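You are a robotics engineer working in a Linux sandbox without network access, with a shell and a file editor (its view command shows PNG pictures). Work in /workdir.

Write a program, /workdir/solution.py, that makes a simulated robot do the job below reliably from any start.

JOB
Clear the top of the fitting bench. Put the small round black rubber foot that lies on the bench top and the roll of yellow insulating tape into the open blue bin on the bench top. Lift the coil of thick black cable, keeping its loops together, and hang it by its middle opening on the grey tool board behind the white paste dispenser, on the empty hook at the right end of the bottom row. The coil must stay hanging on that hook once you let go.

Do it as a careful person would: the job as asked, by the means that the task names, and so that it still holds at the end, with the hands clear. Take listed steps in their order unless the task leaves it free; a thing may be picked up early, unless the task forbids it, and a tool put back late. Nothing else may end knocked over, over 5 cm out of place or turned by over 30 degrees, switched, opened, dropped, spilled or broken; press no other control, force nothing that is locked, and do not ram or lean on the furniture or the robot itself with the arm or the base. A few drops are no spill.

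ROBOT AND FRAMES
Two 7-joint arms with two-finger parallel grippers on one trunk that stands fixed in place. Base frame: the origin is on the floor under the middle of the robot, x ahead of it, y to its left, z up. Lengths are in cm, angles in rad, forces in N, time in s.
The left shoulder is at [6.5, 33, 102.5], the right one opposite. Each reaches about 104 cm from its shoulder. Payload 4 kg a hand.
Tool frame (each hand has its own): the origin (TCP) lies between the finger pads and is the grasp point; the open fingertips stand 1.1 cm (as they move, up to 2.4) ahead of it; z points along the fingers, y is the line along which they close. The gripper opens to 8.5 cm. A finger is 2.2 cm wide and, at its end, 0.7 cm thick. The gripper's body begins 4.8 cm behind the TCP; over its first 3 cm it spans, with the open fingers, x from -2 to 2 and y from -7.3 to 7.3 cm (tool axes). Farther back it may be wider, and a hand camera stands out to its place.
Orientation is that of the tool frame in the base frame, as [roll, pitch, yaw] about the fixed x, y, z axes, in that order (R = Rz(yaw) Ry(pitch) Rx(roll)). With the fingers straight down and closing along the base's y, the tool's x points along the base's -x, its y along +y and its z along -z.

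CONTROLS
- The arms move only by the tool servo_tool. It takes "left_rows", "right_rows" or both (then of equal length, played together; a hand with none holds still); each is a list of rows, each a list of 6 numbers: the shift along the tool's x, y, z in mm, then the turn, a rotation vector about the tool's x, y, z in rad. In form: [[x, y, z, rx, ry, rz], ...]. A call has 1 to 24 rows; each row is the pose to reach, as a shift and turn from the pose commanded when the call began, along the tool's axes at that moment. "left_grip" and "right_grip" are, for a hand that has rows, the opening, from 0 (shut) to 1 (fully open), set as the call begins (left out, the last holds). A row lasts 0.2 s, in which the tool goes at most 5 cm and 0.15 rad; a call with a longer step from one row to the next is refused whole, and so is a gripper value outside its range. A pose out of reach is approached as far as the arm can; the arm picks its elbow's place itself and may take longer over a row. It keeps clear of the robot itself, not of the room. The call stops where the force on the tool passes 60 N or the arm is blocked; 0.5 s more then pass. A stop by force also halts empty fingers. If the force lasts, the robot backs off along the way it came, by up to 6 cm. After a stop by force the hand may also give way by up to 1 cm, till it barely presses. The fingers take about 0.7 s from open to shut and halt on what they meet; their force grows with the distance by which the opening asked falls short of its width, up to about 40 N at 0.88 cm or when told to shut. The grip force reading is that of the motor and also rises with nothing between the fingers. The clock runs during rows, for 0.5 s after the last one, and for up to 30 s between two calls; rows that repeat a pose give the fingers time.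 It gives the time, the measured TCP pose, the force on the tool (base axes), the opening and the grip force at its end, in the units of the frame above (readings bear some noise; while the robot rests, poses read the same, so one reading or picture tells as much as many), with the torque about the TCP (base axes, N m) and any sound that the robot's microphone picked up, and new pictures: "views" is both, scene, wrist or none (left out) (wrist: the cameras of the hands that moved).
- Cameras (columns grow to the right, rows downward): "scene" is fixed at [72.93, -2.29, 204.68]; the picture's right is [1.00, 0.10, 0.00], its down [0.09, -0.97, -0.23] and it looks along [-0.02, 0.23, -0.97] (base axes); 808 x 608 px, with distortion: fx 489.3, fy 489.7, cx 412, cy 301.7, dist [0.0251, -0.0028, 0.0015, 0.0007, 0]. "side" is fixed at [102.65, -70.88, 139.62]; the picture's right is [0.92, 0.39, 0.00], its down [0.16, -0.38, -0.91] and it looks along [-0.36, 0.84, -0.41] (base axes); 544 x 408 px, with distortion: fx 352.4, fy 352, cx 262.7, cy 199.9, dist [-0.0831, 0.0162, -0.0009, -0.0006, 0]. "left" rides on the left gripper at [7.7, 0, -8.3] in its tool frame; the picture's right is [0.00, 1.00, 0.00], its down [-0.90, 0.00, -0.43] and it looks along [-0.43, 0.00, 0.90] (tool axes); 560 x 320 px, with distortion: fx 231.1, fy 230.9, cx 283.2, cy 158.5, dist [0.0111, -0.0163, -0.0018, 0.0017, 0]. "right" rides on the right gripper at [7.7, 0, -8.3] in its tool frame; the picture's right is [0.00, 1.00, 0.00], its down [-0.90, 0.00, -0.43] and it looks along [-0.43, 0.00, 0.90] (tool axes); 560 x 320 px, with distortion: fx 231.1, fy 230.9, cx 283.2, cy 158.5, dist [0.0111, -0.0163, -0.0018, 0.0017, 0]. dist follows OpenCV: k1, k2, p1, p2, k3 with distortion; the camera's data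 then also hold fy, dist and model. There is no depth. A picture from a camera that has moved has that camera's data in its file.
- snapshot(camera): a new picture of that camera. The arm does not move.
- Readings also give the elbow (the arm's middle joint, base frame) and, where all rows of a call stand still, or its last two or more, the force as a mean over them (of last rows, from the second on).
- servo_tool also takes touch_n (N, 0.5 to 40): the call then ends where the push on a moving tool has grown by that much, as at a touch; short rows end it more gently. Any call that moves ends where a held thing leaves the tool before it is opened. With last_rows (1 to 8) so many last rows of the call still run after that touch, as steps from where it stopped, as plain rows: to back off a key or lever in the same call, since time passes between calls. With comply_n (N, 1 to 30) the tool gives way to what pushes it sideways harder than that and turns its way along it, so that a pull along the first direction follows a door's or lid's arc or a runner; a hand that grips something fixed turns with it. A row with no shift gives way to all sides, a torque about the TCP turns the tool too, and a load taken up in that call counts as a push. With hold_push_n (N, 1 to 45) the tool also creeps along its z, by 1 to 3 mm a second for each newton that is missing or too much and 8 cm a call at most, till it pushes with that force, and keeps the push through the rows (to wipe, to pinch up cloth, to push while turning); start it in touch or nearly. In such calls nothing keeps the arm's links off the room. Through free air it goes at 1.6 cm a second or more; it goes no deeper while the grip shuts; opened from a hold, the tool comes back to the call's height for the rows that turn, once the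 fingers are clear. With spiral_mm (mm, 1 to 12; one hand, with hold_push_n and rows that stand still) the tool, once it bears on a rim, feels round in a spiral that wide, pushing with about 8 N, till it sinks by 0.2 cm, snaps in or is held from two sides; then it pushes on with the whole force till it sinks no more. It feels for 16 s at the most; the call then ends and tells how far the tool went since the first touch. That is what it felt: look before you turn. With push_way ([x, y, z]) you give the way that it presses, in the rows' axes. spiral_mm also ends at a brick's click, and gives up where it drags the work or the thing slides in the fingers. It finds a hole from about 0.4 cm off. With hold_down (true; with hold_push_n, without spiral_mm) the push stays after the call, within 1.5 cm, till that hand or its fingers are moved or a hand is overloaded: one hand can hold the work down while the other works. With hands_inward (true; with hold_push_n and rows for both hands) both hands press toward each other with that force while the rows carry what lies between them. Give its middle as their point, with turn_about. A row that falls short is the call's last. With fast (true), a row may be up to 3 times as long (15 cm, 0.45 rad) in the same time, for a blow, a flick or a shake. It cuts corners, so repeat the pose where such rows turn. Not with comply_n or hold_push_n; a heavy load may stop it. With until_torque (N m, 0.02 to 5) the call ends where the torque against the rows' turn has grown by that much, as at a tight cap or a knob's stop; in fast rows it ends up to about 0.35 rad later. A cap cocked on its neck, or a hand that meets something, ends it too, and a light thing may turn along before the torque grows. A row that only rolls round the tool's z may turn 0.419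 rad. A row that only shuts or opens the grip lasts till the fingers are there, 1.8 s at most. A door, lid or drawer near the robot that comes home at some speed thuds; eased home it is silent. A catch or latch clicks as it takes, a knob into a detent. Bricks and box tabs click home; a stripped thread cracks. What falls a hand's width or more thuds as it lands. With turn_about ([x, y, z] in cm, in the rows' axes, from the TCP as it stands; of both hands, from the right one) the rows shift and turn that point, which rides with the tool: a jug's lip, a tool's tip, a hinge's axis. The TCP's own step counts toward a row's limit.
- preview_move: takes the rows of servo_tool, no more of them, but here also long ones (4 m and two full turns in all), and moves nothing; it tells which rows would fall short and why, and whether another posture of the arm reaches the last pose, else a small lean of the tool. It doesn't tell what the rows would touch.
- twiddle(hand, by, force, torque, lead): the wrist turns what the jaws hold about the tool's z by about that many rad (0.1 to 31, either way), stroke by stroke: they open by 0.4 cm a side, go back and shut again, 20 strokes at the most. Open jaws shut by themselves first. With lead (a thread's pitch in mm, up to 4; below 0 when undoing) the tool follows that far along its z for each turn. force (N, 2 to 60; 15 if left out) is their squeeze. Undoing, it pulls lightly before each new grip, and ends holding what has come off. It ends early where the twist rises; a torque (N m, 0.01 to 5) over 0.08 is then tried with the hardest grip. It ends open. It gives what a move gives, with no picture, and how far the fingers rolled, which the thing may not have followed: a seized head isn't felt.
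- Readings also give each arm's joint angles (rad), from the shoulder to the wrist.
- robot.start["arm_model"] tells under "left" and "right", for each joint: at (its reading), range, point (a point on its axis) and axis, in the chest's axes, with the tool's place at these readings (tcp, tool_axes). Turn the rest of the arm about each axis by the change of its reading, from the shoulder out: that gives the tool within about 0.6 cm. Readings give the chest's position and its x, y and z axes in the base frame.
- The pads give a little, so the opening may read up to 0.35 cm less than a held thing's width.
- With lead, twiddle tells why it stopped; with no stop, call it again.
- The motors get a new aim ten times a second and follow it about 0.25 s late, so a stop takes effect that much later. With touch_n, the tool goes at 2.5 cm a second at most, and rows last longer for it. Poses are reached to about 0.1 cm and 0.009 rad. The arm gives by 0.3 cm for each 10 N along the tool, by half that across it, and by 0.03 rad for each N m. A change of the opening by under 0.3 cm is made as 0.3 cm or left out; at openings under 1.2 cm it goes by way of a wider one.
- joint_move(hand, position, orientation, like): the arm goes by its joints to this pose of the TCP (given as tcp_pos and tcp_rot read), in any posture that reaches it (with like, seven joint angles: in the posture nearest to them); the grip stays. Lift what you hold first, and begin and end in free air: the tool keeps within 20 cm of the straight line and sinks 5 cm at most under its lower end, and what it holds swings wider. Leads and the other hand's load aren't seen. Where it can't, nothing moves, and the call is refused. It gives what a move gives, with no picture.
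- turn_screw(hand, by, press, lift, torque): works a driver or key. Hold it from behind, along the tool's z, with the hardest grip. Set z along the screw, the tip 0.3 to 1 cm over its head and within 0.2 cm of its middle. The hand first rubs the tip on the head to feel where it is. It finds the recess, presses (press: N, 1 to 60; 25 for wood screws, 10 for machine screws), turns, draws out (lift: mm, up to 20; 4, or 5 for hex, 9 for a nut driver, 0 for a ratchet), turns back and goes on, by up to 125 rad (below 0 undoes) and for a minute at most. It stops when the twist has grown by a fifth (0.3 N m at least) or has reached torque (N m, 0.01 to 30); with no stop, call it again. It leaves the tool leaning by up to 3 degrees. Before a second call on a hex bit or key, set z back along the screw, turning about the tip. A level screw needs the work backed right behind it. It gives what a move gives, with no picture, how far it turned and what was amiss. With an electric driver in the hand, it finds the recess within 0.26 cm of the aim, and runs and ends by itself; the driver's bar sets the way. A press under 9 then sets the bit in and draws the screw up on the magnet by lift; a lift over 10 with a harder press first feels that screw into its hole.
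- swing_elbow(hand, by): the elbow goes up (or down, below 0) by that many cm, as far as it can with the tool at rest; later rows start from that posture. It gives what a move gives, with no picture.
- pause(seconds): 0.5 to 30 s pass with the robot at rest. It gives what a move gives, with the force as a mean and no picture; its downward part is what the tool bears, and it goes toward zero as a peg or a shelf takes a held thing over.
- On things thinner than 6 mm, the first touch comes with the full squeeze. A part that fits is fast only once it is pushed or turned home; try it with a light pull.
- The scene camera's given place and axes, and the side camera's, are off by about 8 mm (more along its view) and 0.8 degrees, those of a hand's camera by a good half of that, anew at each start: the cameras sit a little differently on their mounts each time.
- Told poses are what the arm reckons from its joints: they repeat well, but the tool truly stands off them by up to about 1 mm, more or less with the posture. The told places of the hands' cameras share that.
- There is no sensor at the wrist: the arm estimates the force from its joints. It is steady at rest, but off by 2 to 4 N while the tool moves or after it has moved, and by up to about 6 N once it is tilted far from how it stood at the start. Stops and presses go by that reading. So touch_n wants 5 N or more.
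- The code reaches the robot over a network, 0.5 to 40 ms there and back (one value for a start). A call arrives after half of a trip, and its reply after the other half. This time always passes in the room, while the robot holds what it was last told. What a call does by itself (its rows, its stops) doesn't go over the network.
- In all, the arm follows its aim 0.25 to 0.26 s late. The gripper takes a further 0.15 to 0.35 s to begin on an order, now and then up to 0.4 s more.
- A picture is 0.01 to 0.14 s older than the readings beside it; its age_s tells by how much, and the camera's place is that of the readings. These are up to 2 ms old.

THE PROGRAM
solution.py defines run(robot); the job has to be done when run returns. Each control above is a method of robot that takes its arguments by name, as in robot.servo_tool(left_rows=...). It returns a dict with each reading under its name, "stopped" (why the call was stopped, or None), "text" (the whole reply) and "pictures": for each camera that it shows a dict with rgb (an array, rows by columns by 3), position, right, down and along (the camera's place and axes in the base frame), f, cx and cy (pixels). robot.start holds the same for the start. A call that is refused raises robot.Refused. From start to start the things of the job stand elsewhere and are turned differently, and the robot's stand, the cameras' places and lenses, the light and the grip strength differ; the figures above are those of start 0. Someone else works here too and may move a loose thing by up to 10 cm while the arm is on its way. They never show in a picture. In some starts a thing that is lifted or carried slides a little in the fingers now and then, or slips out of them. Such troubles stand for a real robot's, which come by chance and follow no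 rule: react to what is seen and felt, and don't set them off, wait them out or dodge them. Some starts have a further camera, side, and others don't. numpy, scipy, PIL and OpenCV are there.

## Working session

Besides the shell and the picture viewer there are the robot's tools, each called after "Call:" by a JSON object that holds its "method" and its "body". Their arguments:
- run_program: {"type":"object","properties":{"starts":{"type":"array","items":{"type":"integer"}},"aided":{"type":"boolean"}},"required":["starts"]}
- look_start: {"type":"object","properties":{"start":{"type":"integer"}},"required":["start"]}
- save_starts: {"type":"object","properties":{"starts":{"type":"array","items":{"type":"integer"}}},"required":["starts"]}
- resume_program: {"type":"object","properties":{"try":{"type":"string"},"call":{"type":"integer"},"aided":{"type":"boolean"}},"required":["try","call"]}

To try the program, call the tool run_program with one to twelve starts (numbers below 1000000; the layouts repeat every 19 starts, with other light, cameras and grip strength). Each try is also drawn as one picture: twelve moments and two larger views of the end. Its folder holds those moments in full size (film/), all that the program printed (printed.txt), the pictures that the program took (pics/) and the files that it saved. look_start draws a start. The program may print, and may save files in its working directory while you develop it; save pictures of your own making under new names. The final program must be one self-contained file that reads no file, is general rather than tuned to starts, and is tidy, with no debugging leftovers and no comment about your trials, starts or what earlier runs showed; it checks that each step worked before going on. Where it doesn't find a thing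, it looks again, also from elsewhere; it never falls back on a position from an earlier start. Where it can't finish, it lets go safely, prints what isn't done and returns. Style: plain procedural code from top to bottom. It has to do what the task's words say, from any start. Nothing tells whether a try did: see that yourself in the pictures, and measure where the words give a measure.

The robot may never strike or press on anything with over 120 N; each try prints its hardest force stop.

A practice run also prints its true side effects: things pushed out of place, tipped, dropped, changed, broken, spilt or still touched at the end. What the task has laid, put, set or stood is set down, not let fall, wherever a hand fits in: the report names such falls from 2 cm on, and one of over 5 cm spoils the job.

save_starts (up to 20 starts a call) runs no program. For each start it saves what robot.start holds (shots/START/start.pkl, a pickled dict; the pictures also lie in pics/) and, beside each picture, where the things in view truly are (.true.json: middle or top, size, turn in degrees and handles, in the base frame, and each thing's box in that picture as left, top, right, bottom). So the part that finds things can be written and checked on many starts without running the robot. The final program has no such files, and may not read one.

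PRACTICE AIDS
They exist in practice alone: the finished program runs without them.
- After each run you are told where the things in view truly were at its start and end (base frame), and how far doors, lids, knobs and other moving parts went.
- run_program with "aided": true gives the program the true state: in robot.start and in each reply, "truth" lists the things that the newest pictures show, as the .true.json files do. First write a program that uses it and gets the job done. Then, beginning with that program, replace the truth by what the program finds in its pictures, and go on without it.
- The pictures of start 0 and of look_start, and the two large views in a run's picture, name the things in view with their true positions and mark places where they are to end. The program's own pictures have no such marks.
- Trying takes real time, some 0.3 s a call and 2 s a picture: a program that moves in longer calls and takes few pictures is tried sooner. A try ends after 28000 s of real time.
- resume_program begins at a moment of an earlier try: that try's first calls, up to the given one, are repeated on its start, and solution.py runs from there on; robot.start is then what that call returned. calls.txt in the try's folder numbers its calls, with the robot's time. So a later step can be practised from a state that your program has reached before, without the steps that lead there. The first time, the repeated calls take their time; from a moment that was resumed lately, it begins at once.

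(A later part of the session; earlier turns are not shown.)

View /workdir/v_end047.png

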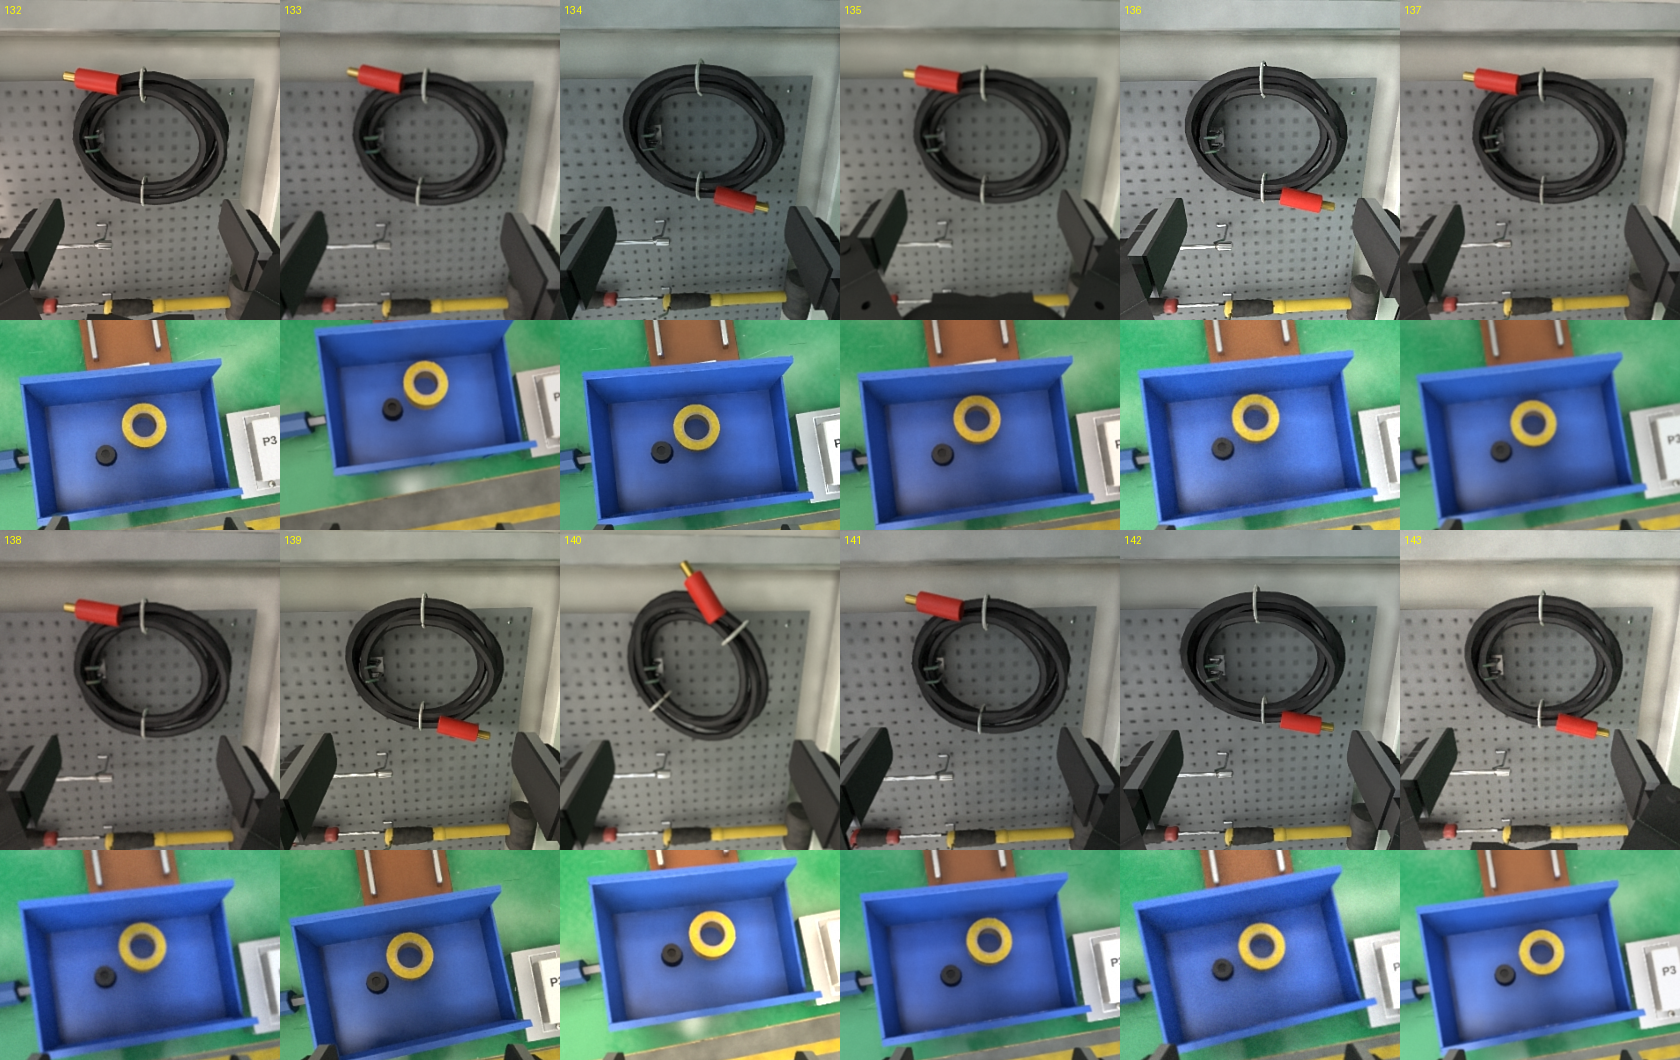

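Call:
{"method": "run_program", "body": {"starts": [144,145,146,147,148,149,150,151,152,153,154,155]}}

```text
start 144: the program ran to its end; ended at 212 s after 99 calls; force stops 0; side effects: none; picture: runs/048_start144/film.png
truly, at the start (base frame, cm): rubber foot middle [62.4, 11.7, 78.8], turned 32.0 degrees; parts bin middle [88.6, -2.0, 82.8], turned 45.0 degrees; insulating tape middle [59.0, 22.3, 78.9], turned 136.0 degrees; tied cable coil middle [44.1, 42.7, 81.2], turned 135.0 degrees; bottom right middle tool board hook top [91.1, 77.8, 117.7], turned -45.0 degrees; paste dispenser lever middle [50.1, 64.3, 116.5], turned to -0.0 degrees (shut 0.0, open 70.0); paste dispenser ram middle [45.6, 66.8, 100.0], slid to -0.0 (shut 0.0, open 6.0)
truly, at the end (base frame, cm): rubber foot middle [84.5, 1.1, 80.7], turned 43.0 degrees; parts bin middle [88.1, -1.8, 82.9], turned 45.0 degrees; insulating tape middle [90.7, 0.1, 80.4], turned 135.0 degrees; tied cable coil middle [90.0, 75.7, 110.2], turned 49.0 degrees; bottom right middle tool board hook top [91.1, 77.8, 117.7], turned -45.0 degrees; paste dispenser lever middle [50.1, 64.3, 116.5], turned to -0.0 degrees (shut 0.0, open 70.0); paste dispenser ram middle [45.6, 66.8, 100.0], slid to -0.0 (shut 0.0, open 6.0); driver cord middle [74.6, 35.0, 78.6]; electric screwdriver middle [71.9, 15.7, 79.8], turned -45.0 degrees; driver controller torque dial middle [90.1, 42.7, 82.0], turned to 0.0 degrees (shut 0.0, open 240.0)
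truly, parts that move: paste dispenser lever turns from 0 (shut) to 70 (open) degrees: -0 at the start, -0 to -0 on the way, -0 at the end; paste dispenser ram slides from 0 (shut) to 60 (open) mm: -0 at the start, -0 to -0 on the way, -0 at the end; screwdriver bit turns from 0 (shut) to 360 (open) degrees: 0 at the start, 0 to 3.5 on the way, 3 at the end; driver controller power switch turns from 0 (shut) to 60 (open) degrees: -0 at the start, -0 to -0 on the way, -0 at the end; driver controller torque dial turns from 0 (shut) to 240 (open) degrees: 0 at the start, 0 to 0 on the way, 0 at the end
The foot and the tape lie in the bin, and the coil hangs.

start 145: the program ran to its end; ended at 208 s after 99 calls; force stops 0; side effects: none; picture: runs/048_start145/film.png
truly, at the start (base frame, cm): rubber foot middle [57.3, 25.4, 78.8], turned 145.0 degrees; parts bin middle [92.1, -5.5, 82.8], turned 45.0 degrees; insulating tape middle [69.7, 4.4, 78.9], turned 58.0 degrees; tied cable coil middle [47.6, 39.1, 81.2], turned 135.0 degrees; bottom right middle tool board hook top [94.7, 74.2, 117.7], turned -45.0 degrees; paste dispenser lever middle [53.7, 60.7, 116.5], turned to -0.0 degrees (shut 0.0, open 70.0); paste dispenser ram middle [49.2, 63.3, 100.0], slid to -0.0 (shut 0.0, open 6.0)
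truly, at the end (base frame, cm): rubber foot middle [89.0, -1.6, 80.7], turned 120.0 degrees; parts bin middle [91.5, -5.5, 82.9], turned 44.0 degrees; insulating tape middle [94.4, -4.7, 80.3], turned 35.0 degrees; tied cable coil middle [92.9, 72.5, 110.2], turned 45.0 degrees; bottom right middle tool board hook top [94.7, 74.2, 117.7], turned -45.0 degrees; paste dispenser lever middle [53.7, 60.7, 116.5], turned to -0.0 degrees (shut 0.0, open 70.0); paste dispenser ram middle [49.2, 63.3, 100.0], slid to -0.0 (shut 0.0, open 6.0); driver cord middle [78.1, 31.4, 78.6]; electric screwdriver middle [75.7, 12.1, 79.8], turned -46.0 degrees
truly, parts that move: paste dispenser lever turns from 0 (shut) to 70 (open) degrees: -0 at the start, -0 to -0 on the way, -0 at the end; paste dispenser ram slides from 0 (shut) to 60 (open) mm: -0 at the start, -0 to -0 on the way, -0 at the end; screwdriver bit turns from 0 (shut) to 360 (open) degrees: 0 at the start, 0 to 0.3 on the way, 0.2 at the end; driver controller torque dial turns from 0 (shut) to 240 (open) degrees: 0 at the start, 0 to 0 on the way, 0 at the end; driver controller power switch turns from 0 (shut) to 60 (open) degrees: -0 at the start, -0 to -0 on the way, -0 at the end
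The foot and the tape lie in the bin, and the coil hangs.

start 146: the program ran to its end; ended at 213 s after 99 calls; force stops 0; side effects: none; picture: runs/048_start146/film.png
truly, at the start (base frame, cm): rubber foot middle [67.0, 8.3, 78.8], turned 111.0 degrees; parts bin middle [88.6, -2.0, 82.8], turned 45.0 degrees; insulating tape middle [52.0, 23.7, 78.9], turned 45.0 degrees; tied cable coil middle [46.7, 42.9, 81.2], turned -42.0 degrees; bottom right middle tool board hook top [91.1, 77.8, 117.7], turned -45.0 degrees; paste dispenser lever middle [50.1, 64.3, 116.5], turned to -0.0 degrees (shut 0.0, open 70.0); paste dispenser ram middle [45.6, 66.8, 100.0], slid to -0.0 (shut 0.0, open 6.0)
truly, at the end (base frame, cm): rubber foot middle [84.9, 1.9, 80.7], turned 119.0 degrees; parts bin middle [88.0, -1.5, 82.9], turned 45.0 degrees; insulating tape middle [91.7, -0.2, 80.3], turned 23.0 degrees; tied cable coil middle [89.4, 75.1, 110.4], turned -137.0 degrees; bottom right middle tool board hook top [91.1, 77.8, 117.7], turned -45.0 degrees; paste dispenser lever middle [50.1, 64.3, 116.5], turned to -0.0 degrees (shut 0.0, open 70.0); paste dispenser ram middle [45.6, 66.8, 100.0], slid to -0.0 (shut 0.0, open 6.0); driver cord middle [74.5, 35.0, 78.7]; electric screwdriver middle [71.9, 15.8, 79.8], turned -45.0 degrees
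truly, parts that move: paste dispenser lever turns from 0 (shut) to 70 (open) degrees: -0 at the start, -0 to -0 on the way, -0 at the end; paste dispenser ram slides from 0 (shut) to 60 (open) mm: -0 at the start, -0 to -0 on the way, -0 at the end; screwdriver bit turns from 0 (shut) to 360 (open) degrees: 0 at the start, 0 to 1.2 on the way, 1.2 at the end; driver controller power switch turns from 0 (shut) to 60 (open) degrees: -0 at the start, -0 to -0 on the way, -0 at the end; driver controller torque dial turns from 0 (shut) to 240 (open) degrees: 0 at the start, 0 to 0 on the way, 0 at the end
The foot and the tape lie in the bin, and the coil hangs.

start 147: the program ran to its end; ended at 213 s after 99 calls; force stops 0; side effects: none; picture: runs/048_start147/film.png
truly, at the start (base frame, cm): rubber foot middle [73.8, -1.8, 78.8], turned 97.0 degrees; parts bin middle [95.6, -9.1, 82.8], turned 45.0 degrees; insulating tape middle [61.5, 19.0, 78.9], turned 101.0 degrees; tied cable coil middle [51.2, 35.6, 81.2], turned 135.0 degrees; bottom right middle tool board hook top [98.2, 70.7, 117.7], turned -45.0 degrees; paste dispenser lever middle [57.2, 57.2, 116.5], turned to -0.0 degrees (shut 0.0, open 70.0)
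truly, at the end (base frame, cm): rubber foot middle [92.1, -4.6, 80.8], turned 108.0 degrees; parts bin middle [94.6, -9.6, 82.9], turned 37.0 degrees; insulating tape middle [96.6, -9.4, 80.3], turned 70.0 degrees; tied cable coil middle [96.7, 68.2, 110.3], turned 43.0 degrees; bottom right middle tool board hook top [98.2, 70.7, 117.7], turned -45.0 degrees; paste dispenser lever middle [57.2, 57.2, 116.5], turned to -0.0 degrees (shut 0.0, open 70.0); paste dispenser ram middle [52.7, 59.8, 100.0], slid to -0.0 (shut 0.0, open 6.0); driver cord middle [81.7, 27.7, 78.6]; electric screwdriver middle [79.0, 8.3, 79.8], turned -43.0 degrees; driver controller torque dial middle [97.1, 35.6, 82.0], turned to 0.0 degrees (shut 0.0, open 240.0)
truly, parts that move: paste dispenser lever turns from 0 (shut) to 70 (open) degrees: -0 at the start, -0 to -0 on the way, -0 at the end; paste dispenser ram slides from 0 (shut) to 60 (open) mm: -0 at the start, -0 to -0 on the way, -0 at the end; screwdriver bit turns from 0 (shut) to 360 (open) degrees: 0 at the start, 0 to 0.1 on the way, 0 at the end; driver controller power switch turns from 0 (shut) to 60 (open) degrees: -0 at the start, -0 to -0 on the way, -0 at the end; driver controller torque dial turns from 0 (shut) to 240 (open) degrees: 0 at the start, 0 to 0 on the way, 0 at the end
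The foot and the tape lie in the bin, and the coil hangs.

start 148: the program ran to its end; ended at 214 s after 99 calls; force stops 0; side effects: none; picture: runs/048_start148/film.png
truly, at the start (base frame, cm): rubber foot middle [69.9, 8.1, 78.8], turned 106.0 degrees; parts bin middle [88.6, -2.0, 82.8], turned 45.0 degrees; insulating tape middle [52.0, 23.7, 78.9], turned 45.0 degrees; tied cable coil middle [44.1, 42.7, 81.2], turned 135.0 degrees; bottom right middle tool board hook top [91.1, 77.8, 117.7], turned -45.0 degrees; paste dispenser lever middle [50.1, 64.3, 116.5], turned to -0.0 degrees (shut 0.0, open 70.0); paste dispenser ram middle [45.6, 66.8, 100.0], slid to -0.0 (shut 0.0, open 6.0)
truly, at the end (base frame, cm): rubber foot middle [84.5, 1.9, 80.8], turned 115.0 degrees; parts bin middle [88.1, -1.7, 82.8], turned 44.0 degrees; insulating tape middle [89.9, 0.3, 80.5], turned 34.0 degrees; tied cable coil middle [89.4, 75.3, 110.3], turned 43.0 degrees; bottom right middle tool board hook top [91.1, 77.8, 117.7], turned -45.0 degrees; paste dispenser lever middle [50.1, 64.3, 116.5], turned to -0.0 degrees (shut 0.0, open 70.0); paste dispenser ram middle [45.6, 66.8, 100.0], slid to -0.0 (shut 0.0, open 6.0); driver cord middle [74.5, 35.0, 78.7]; electric screwdriver middle [71.7, 15.8, 79.8], turned -44.0 degrees; driver controller torque dial middle [90.1, 42.7, 82.0], turned to 0.0 degrees (shut 0.0, open 240.0)
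truly, parts that move: paste dispenser lever turns from 0 (shut) to 70 (open) degrees: -0 at the start, -0 to -0 on the way, -0 at the end; paste dispenser ram slides from 0 (shut) to 60 (open) mm: -0 at the start, -0 to -0 on the way, -0 at the end; screwdriver bit turns from 0 (shut) to 360 (open) degrees: 0 at the start, 0 to 3.3 on the way, 3.1 at the end; driver controller power switch turns from 0 (shut) to 60 (open) degrees: -0 at the start, -0 to -0 on the way, -0 at the end; driver controller torque dial turns from 0 (shut) to 240 (open) degrees: 0 at the start, 0 to 0 on the way, 0 at the end
The foot and the tape lie in the bin, and the coil hangs.

start 149: the program ran to its end; ended at 210 s after 99 calls; force stops 0; side effects: none; picture: runs/048_start149/film.png
truly, at the start (base frame, cm): rubber foot middle [54.9, 17.8, 78.8], turned 31.0 degrees; parts bin middle [85.0, 1.6, 82.8], turned 45.0 degrees; insulating tape middle [52.3, 28.8, 78.9], turned 67.0 degrees; tied cable coil middle [54.7, 53.7, 81.2], turned 47.0 degrees; bottom right middle tool board hook top [87.6, 81.3, 117.7], turned -45.0 degrees; paste dispenser lever middle [46.6, 67.8, 116.5], turned to -0.0 degrees (shut 0.0, open 70.0)
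truly, at the end (base frame, cm): rubber foot middle [82.4, 5.7, 80.7], turned 48.0 degrees; parts bin middle [84.9, 1.7, 82.8], turned 46.0 degrees; insulating tape middle [88.5, 3.2, 80.3], turned 66.0 degrees; tied cable coil middle [86.1, 79.0, 111.0], turned -31.0 degrees; bottom right middle tool board hook top [87.6, 81.3, 117.7], turned -45.0 degrees; paste dispenser lever middle [46.6, 67.8, 116.5], turned to -0.0 degrees (shut 0.0, open 70.0); paste dispenser ram middle [42.1, 70.4, 100.0], slid to -0.0 (shut 0.0, open 6.0); driver cord middle [71.0, 38.5, 78.7]; electric screwdriver middle [68.5, 19.2, 79.8], turned -45.0 degrees; driver controller torque dial middle [86.5, 46.2, 82.0], turned to 0.0 degrees (shut 0.0, open 240.0)
truly, parts that move: paste dispenser lever turns from 0 (shut) to 70 (open) degrees: -0 at the start, -0 to -0 on the way, -0 at the end; paste dispenser ram slides from 0 (shut) to 60 (open) mm: -0 at the start, -0 to -0 on the way, -0 at the end; screwdriver bit turns from 0 (shut) to 360 (open) degrees: 0 at the start, 0 to 0.3 on the way, -0 at the end; driver controller torque dial turns from 0 (shut) to 240 (open) degrees: 0 at the start, 0 to 0 on the way, 0 at the end; driver controller power switch turns from 0 (shut) to 60 (open) degrees: -0 at the start, -0 to -0 on the way, -0 at the end
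The foot and the tape lie in the bin, and the coil hangs.

start 150: the program ran to its end; ended at 244 s after 118 calls; force stops 0; side effects: none; picture: runs/048_start150/film.png
truly, at the start (base frame, cm): rubber foot middle [62.3, 14.1, 78.8], turned 127.0 degrees; parts bin middle [88.6, -2.0, 82.8], turned 45.0 degrees; insulating tape middle [50.5, 22.8, 78.9], turned -43.0 degrees; tied cable coil middle [44.9, 41.4, 81.2], turned -47.0 degrees; bottom right middle tool board hook top [91.1, 77.8, 117.7], turned -45.0 degrees; paste dispenser lever middle [50.1, 64.3, 116.5], turned to -0.0 degrees (shut 0.0, open 70.0); paste dispenser ram middle [45.6, 66.8, 100.0], slid to -0.0 (shut 0.0, open 6.0)
truly, at the end (base frame, cm): rubber foot middle [85.7, 1.3, 81.4], turned -142.0 degrees; parts bin middle [88.4, -1.8, 82.9], turned 46.0 degrees; insulating tape middle [91.6, -0.9, 80.3], turned -66.0 degrees; tied cable coil middle [88.8, 75.2, 110.5], turned -138.0 degrees; bottom right middle tool board hook top [91.1, 77.8, 117.7], turned -45.0 degrees; paste dispenser lever middle [50.1, 64.3, 116.5], turned to -0.0 degrees (shut 0.0, open 70.0); paste dispenser ram middle [45.6, 66.8, 100.0], slid to -0.0 (shut 0.0, open 6.0); driver cord middle [74.6, 35.0, 78.7]; electric screwdriver middle [72.0, 15.6, 79.8], turned -45.0 degrees
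truly, parts that move: paste dispenser lever turns from 0 (shut) to 70 (open) degrees: -0 at the start, -0 to -0 on the way, -0 at the end; paste dispenser ram slides from 0 (shut) to 60 (open) mm: -0 at the start, -0 to -0 on the way, -0 at the end; screwdriver bit turns from 0 (shut) to 360 (open) degrees: 0 at the start, 0 to 0.1 on the way, -0 at the end; driver controller torque dial turns from 0 (shut) to 240 (open) degrees: 0 at the start, 0 to 0 on the way, 0 at the end; driver controller power switch turns from 0 (shut) to 60 (open) degrees: -0 at the start, -0 to -0 on the way, -0 at the end
foot: it has slipped out of the fingers
The foot and the tape lie in the bin, and the coil hangs.

start 151: the program ran to its end; ended at 217 s after 99 calls; force stops 0; side effects: none; picture: runs/048_start151/film.png
truly, at the start (base frame, cm): rubber foot middle [60.3, 14.8, 78.8], turned 60.0 degrees; parts bin middle [88.6, -2.0, 82.8], turned 45.0 degrees; insulating tape middle [52.0, 23.7, 78.9], turned 45.0 degrees; tied cable coil middle [44.3, 43.0, 81.2], turned 40.0 degrees; bottom right middle tool board hook top [91.1, 77.8, 117.7], turned -45.0 degrees; paste dispenser lever middle [50.1, 64.3, 116.5], turned to -0.0 degrees (shut 0.0, open 70.0); paste dispenser ram middle [45.6, 66.8, 100.0], slid to -0.0 (shut 0.0, open 6.0)
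truly, at the end (base frame, cm): rubber foot middle [84.8, 2.4, 80.8], turned 68.0 degrees; parts bin middle [87.9, -1.9, 82.8], turned 42.0 degrees; insulating tape middle [89.7, 0.3, 80.5], turned 32.0 degrees; tied cable coil middle [89.4, 75.6, 110.3], turned 45.0 degrees; bottom right middle tool board hook top [91.1, 77.8, 117.7], turned -45.0 degrees; paste dispenser lever middle [50.1, 64.3, 116.5], turned to -0.0 degrees (shut 0.0, open 70.0); paste dispenser ram middle [45.6, 66.8, 100.0], slid to -0.0 (shut 0.0, open 6.0); driver cord middle [74.5, 34.9, 78.6]; electric screwdriver middle [71.7, 15.8, 79.8], turned -44.0 degrees; driver controller torque dial middle [90.1, 42.7, 82.0], turned to 0.0 degrees (shut 0.0, open 240.0)
truly, parts that move: paste dispenser lever turns from 0 (shut) to 70 (open) degrees: -0 at the start, -0 to -0 on the way, -0 at the end; paste dispenser ram slides from 0 (shut) to 60 (open) mm: -0 at the start, -0 to -0 on the way, -0 at the end; screwdriver bit turns from 0 (shut) to 360 (open) degrees: 0 at the start, 0 to 0.6 on the way, 0.4 at the end; driver controller torque dial turns from 0 (shut) to 240 (open) degrees: 0 at the start, 0 to 0 on the way, 0 at the end; driver controller power switch turns from 0 (shut) to 60 (open) degrees: -0 at the start, -0 to -0 on the way, -0 at the end
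The foot and the tape lie in the bin, and the coil hangs.

start 152: the program ran to its end; ended at 328 s after 156 calls; force stops 0; side effects: none; picture: runs/048_start152/film.png
truly, at the start (base frame, cm): rubber foot middle [62.9, 13.0, 78.8], turned 26.0 degrees; parts bin middle [95.6, -9.1, 82.8], turned 45.0 degrees; insulating tape middle [70.1, 4.3, 78.9], turned 135.0 degrees; tied cable coil middle [51.2, 35.6, 81.2], turned 135.0 degrees; bottom right middle tool board hook top [98.2, 70.7, 117.7], turned -45.0 degrees
truly, at the end (base frame, cm): rubber foot middle [92.5, -5.5, 80.7], turned 34.0 degrees; parts bin middle [95.0, -9.4, 82.9], turned 44.0 degrees; insulating tape middle [98.8, -8.2, 80.3], turned 106.0 degrees; tied cable coil middle [96.8, 68.1, 110.3], turned 42.0 degrees; bottom right middle tool board hook top [98.2, 70.7, 117.7], turned -45.0 degrees; paste dispenser lever middle [57.2, 57.2, 116.5], turned to -0.0 degrees (shut 0.0, open 70.0); paste dispenser ram middle [52.7, 59.8, 100.0], slid to -0.0 (shut 0.0, open 6.0); driver cord middle [81.7, 27.8, 78.6]; electric screwdriver middle [79.1, 8.4, 79.8], turned -45.0 degrees; driver controller torque dial middle [97.1, 35.6, 82.0], turned to 0.0 degrees (shut 0.0, open 240.0)
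truly, parts that move: paste dispenser lever turns from 0 (shut) to 70 (open) degrees: -0 at the start, -0 to -0 on the way, -0 at the end; paste dispenser ram slides from 0 (shut) to 60 (open) mm: -0 at the start, -0 to -0 on the way, -0 at the end; screwdriver bit turns from 0 (shut) to 360 (open) degrees: 0 at the start, 0 to 0 on the way, 0 at the end; driver controller torque dial turns from 0 (shut) to 240 (open) degrees: 0 at the start, 0 to 0 on the way, 0 at the end; driver controller power switch turns from 0 (shut) to 60 (open) degrees: -0 at the start, -0 to -0 on the way, -0 at the end
coil: it has slipped out of the fingers
coil: it sits badly in the fingers
coil: it has slipped out of the fingers
The foot and the tape lie in the bin, and the coil hangs.

start 153: the program ran to its end; ended at 234 s after 112 calls; force stops 0; side effects: none; picture: runs/048_start153/film.png
truly, at the start (base frame, cm): rubber foot middle [72.8, 4.9, 78.8], turned -70.0 degrees; parts bin middle [88.6, -2.0, 82.8], turned 45.0 degrees; insulating tape middle [52.0, 23.7, 78.9], turned 45.0 degrees; tied cable coil middle [39.7, 45.8, 81.2], turned -55.0 degrees; bottom right middle tool board hook top [91.1, 77.8, 117.7], turned -45.0 degrees; paste dispenser lever middle [50.1, 64.3, 116.5], turned to -0.0 degrees (shut 0.0, open 70.0); paste dispenser ram middle [45.6, 66.8, 100.0], slid to -0.0 (shut 0.0, open 6.0)
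truly, at the end (base frame, cm): rubber foot middle [84.5, 2.3, 80.8], turned -52.0 degrees; parts bin middle [87.9, -1.6, 82.9], turned 44.0 degrees; insulating tape middle [90.6, 1.3, 80.5], turned 45.0 degrees; tied cable coil middle [89.4, 75.4, 110.3], turned -144.0 degrees; bottom right middle tool board hook top [91.1, 77.8, 117.7], turned -45.0 degrees; paste dispenser lever middle [50.1, 64.3, 116.5], turned to -0.0 degrees (shut 0.0, open 70.0); paste dispenser ram middle [45.6, 66.8, 100.0], slid to -0.0 (shut 0.0, open 6.0); driver cord middle [74.4, 35.0, 78.7]; electric screwdriver middle [71.6, 15.9, 79.8], turned -44.0 degrees; driver controller torque dial middle [90.1, 42.7, 82.0], turned to 0.0 degrees (shut 0.0, open 240.0)
truly, parts that move: paste dispenser lever turns from 0 (shut) to 70 (open) degrees: -0 at the start, -0 to -0 on the way, -0 at the end; paste dispenser ram slides from 0 (shut) to 60 (open) mm: -0 at the start, -0 to -0 on the way, -0 at the end; screwdriver bit turns from 0 (shut) to 360 (open) degrees: 0 at the start, 0 to 2.4 on the way, 2.1 at the end; driver controller power switch turns from 0 (shut) to 60 (open) degrees: -0 at the start, -0 to -0 on the way, -0 at the end; driver controller torque dial turns from 0 (shut) to 240 (open) degrees: 0 at the start, 0 to 0 on the way, 0 at the end
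foot: the foot is no longer where it was
The foot and the tape lie in the bin, and the coil hangs.

start 154: the program ran to its end; ended at 223 s after 99 calls; force stops 0; side effects: none; picture: runs/048_start154/film.png
truly, at the start (base frame, cm): rubber foot middle [64.1, 8.2, 78.8], turned 151.0 degrees; parts bin middle [88.6, -2.0, 82.8], turned 45.0 degrees; insulating tape middle [58.5, 22.3, 78.9], turned -13.0 degrees; tied cable coil middle [43.2, 40.3, 81.2], turned 43.0 degrees; bottom right middle tool board hook top [91.1, 77.8, 117.7], turned -45.0 degrees; paste dispenser lever middle [50.1, 64.3, 116.5], turned to -0.0 degrees (shut 0.0, open 70.0); paste dispenser ram middle [45.6, 66.8, 100.0], slid to -0.0 (shut 0.0, open 6.0)
truly, at the end (base frame, cm): rubber foot middle [86.0, 2.0, 80.7], turned 169.0 degrees; parts bin middle [88.6, -1.8, 82.9], turned 47.0 degrees; insulating tape middle [91.3, -0.6, 80.3], turned -24.0 degrees; tied cable coil middle [89.1, 74.8, 110.5], turned 47.0 degrees; bottom right middle tool board hook top [91.1, 77.8, 117.7], turned -45.0 degrees; paste dispenser lever middle [50.1, 64.3, 116.5], turned to -0.0 degrees (shut 0.0, open 70.0); paste dispenser ram middle [45.6, 66.8, 100.0], slid to -0.0 (shut 0.0, open 6.0); driver cord middle [74.6, 34.8, 78.6]; electric screwdriver middle [72.0, 15.4, 79.8], turned -45.0 degrees; driver controller torque dial middle [90.1, 42.7, 82.0], turned to 0.0 degrees (shut 0.0, open 240.0)
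truly, parts that move: paste dispenser lever turns from 0 (shut) to 70 (open) degrees: -0 at the start, -0 to -0 on the way, -0 at the end; paste dispenser ram slides from 0 (shut) to 60 (open) mm: -0 at the start, -0 to -0 on the way, -0 at the end; screwdriver bit turns from 0 (shut) to 360 (open) degrees: 0 at the start, 0 to 0.5 on the way, 0.5 at the end; driver controller power switch turns from 0 (shut) to 60 (open) degrees: -0 at the start, -0 to -0 on the way, -0 at the end; driver controller torque dial turns from 0 (shut) to 240 (open) degrees: 0 at the start, 0 to 0 on the way, 0 at the end
The foot and the tape lie in the bin, and the coil hangs.

start 155: the program ran to its end; ended at 237 s after 112 calls; force stops 0; side effects: none; picture: runs/048_start155/film.png
truly, at the start (base frame, cm): rubber foot middle [61.9, 11.5, 78.8], turned -33.0 degrees; parts bin middle [88.6, -2.0, 82.8], turned 45.0 degrees; insulating tape middle [57.7, 18.2, 78.9], turned 86.0 degrees; tied cable coil middle [46.3, 41.2, 81.2], turned -129.0 degrees; bottom right middle tool board hook top [91.1, 77.8, 117.7], turned -45.0 degrees; paste dispenser lever middle [50.1, 64.3, 116.5], turned to -0.0 degrees (shut 0.0, open 70.0); paste dispenser ram middle [45.6, 66.8, 100.0], slid to -0.0 (shut 0.0, open 6.0)
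truly, at the end (base frame, cm): rubber foot middle [85.9, 1.8, 80.7], turned -14.0 degrees; parts bin middle [88.6, -1.8, 82.9], turned 47.0 degrees; insulating tape middle [91.4, -1.0, 80.3], turned 74.0 degrees; tied cable coil middle [89.4, 75.3, 110.3], turned -136.0 degrees; bottom right middle tool board hook top [91.1, 77.8, 117.7], turned -45.0 degrees; paste dispenser lever middle [50.1, 64.3, 116.5], turned to -0.0 degrees (shut 0.0, open 70.0); paste dispenser ram middle [45.6, 66.8, 100.0], slid to -0.0 (shut 0.0, open 6.0); driver cord middle [74.6, 34.9, 78.6]; electric screwdriver middle [72.0, 15.5, 79.8], turned -45.0 degrees; driver controller torque dial middle [90.1, 42.7, 82.0], turned to 0.0 degrees (shut 0.0, open 240.0)
truly, parts that move: paste dispenser lever turns from 0 (shut) to 70 (open) degrees: -0 at the start, -0 to -0 on the way, -0 at the end; paste dispenser ram slides from 0 (shut) to 60 (open) mm: -0 at the start, -0 to -0 on the way, -0 at the end; screwdriver bit turns from 0 (shut) to 360 (open) degrees: 0 at the start, 0 to 2 on the way, 2 at the end; driver controller power switch turns from 0 (shut) to 60 (open) degrees: -0 at the start, -0 to -0 on the way, -0 at the end; driver controller torque dial turns from 0 (shut) to 240 (open) degrees: 0 at the start, 0 to 0 on the way, 0 at the end
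foot: the foot is no longer where it was
The foot and the tape lie in the bin, and the coil hangs.
```

```bash
cd /workdir && python - <<'EOF'
from PIL import Image, ImageDraw
import glob, numpy as np
L=[]
for d in sorted(glob.glob('runs/048_start*')):
    f=sorted(glob.glob(d+'/pics/*_left.png'))[-1]
    a=Image.open(f).convert('RGB').crop((140,0,420,260))
    g=sorted(glob.glob(d+'/pics/*_right.png'))[-1]
    b=Image.open(g).convert('RGB').crop((140,0,420,210))
    t=Image.new('RGB',(280,470)); t.paste(a,(0,0)); t.paste(b,(0,260))
    ImageDraw.Draw(t).text((4,4),d[-3:],fill=(255,255,0))
    L.append(np.array(t))
Image.fromarray(np.vstack([np.hstack(L[:6]),np.hstack(L[6:])])).save('v_end048.png')
EOF
cmp solution.py runs/048_start155/solution.py && cmp solution.py runs/047_start132/solution.py && echo same; grep -n -i "open(\|truth\|pickle\|debug\|start [0-9]\|trial" solution.py; python -m pyflakes solution.py 2>&1 | head
```

```text
same
python3.13: No module named pyflakes
```

View /workdir/v_end048.png

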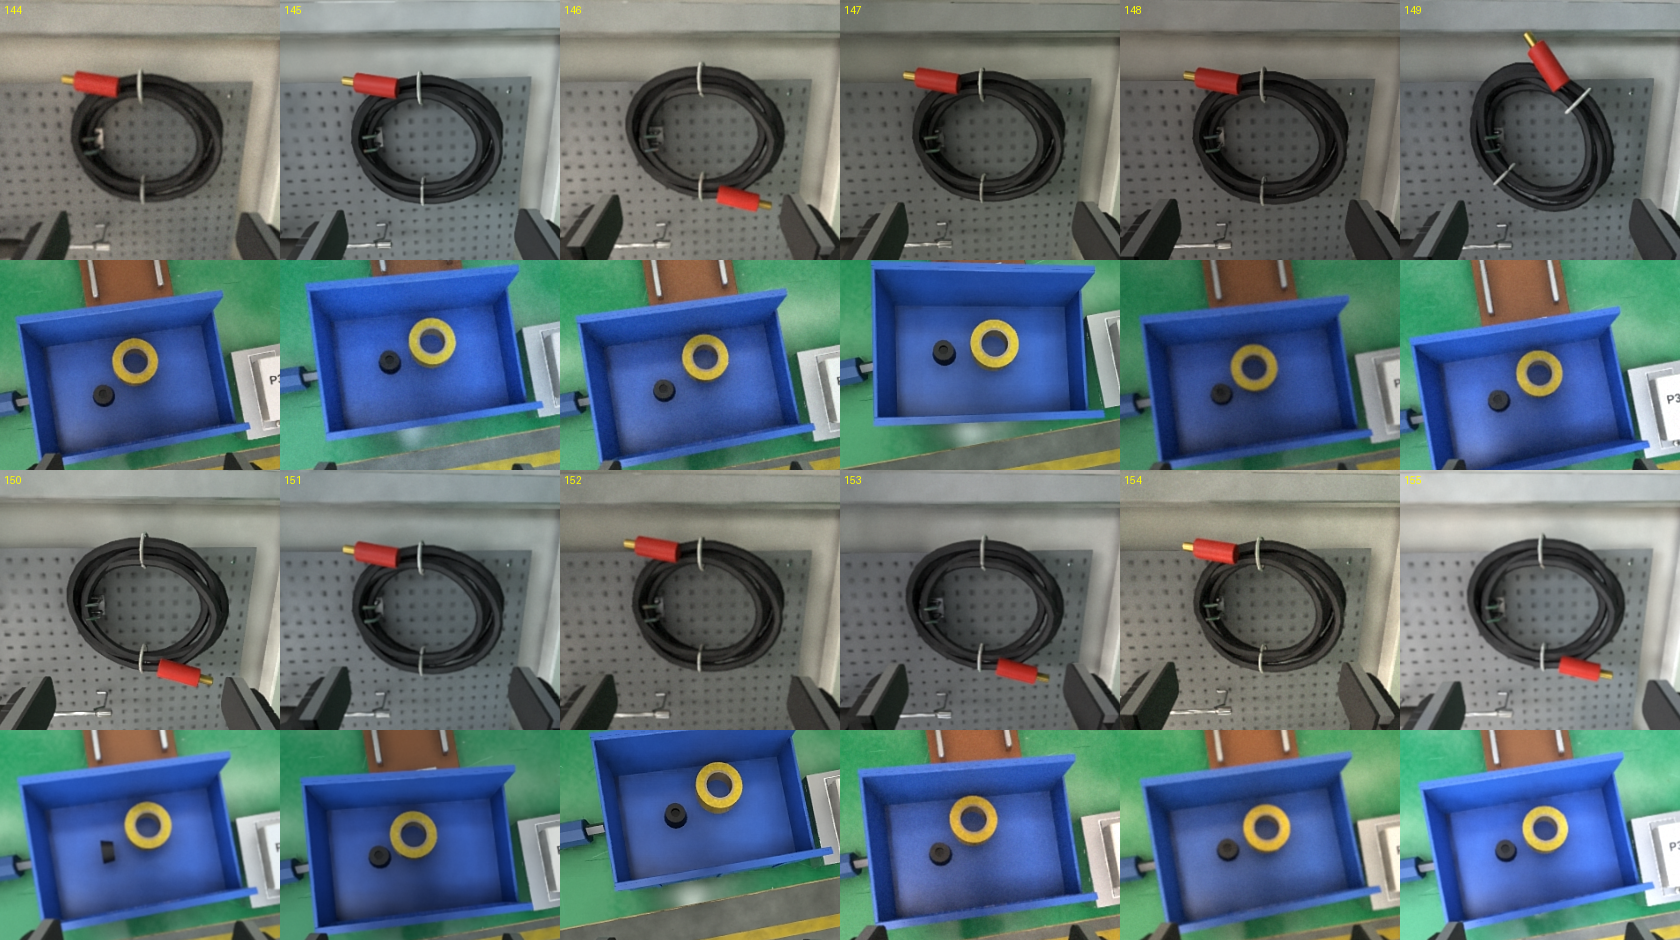

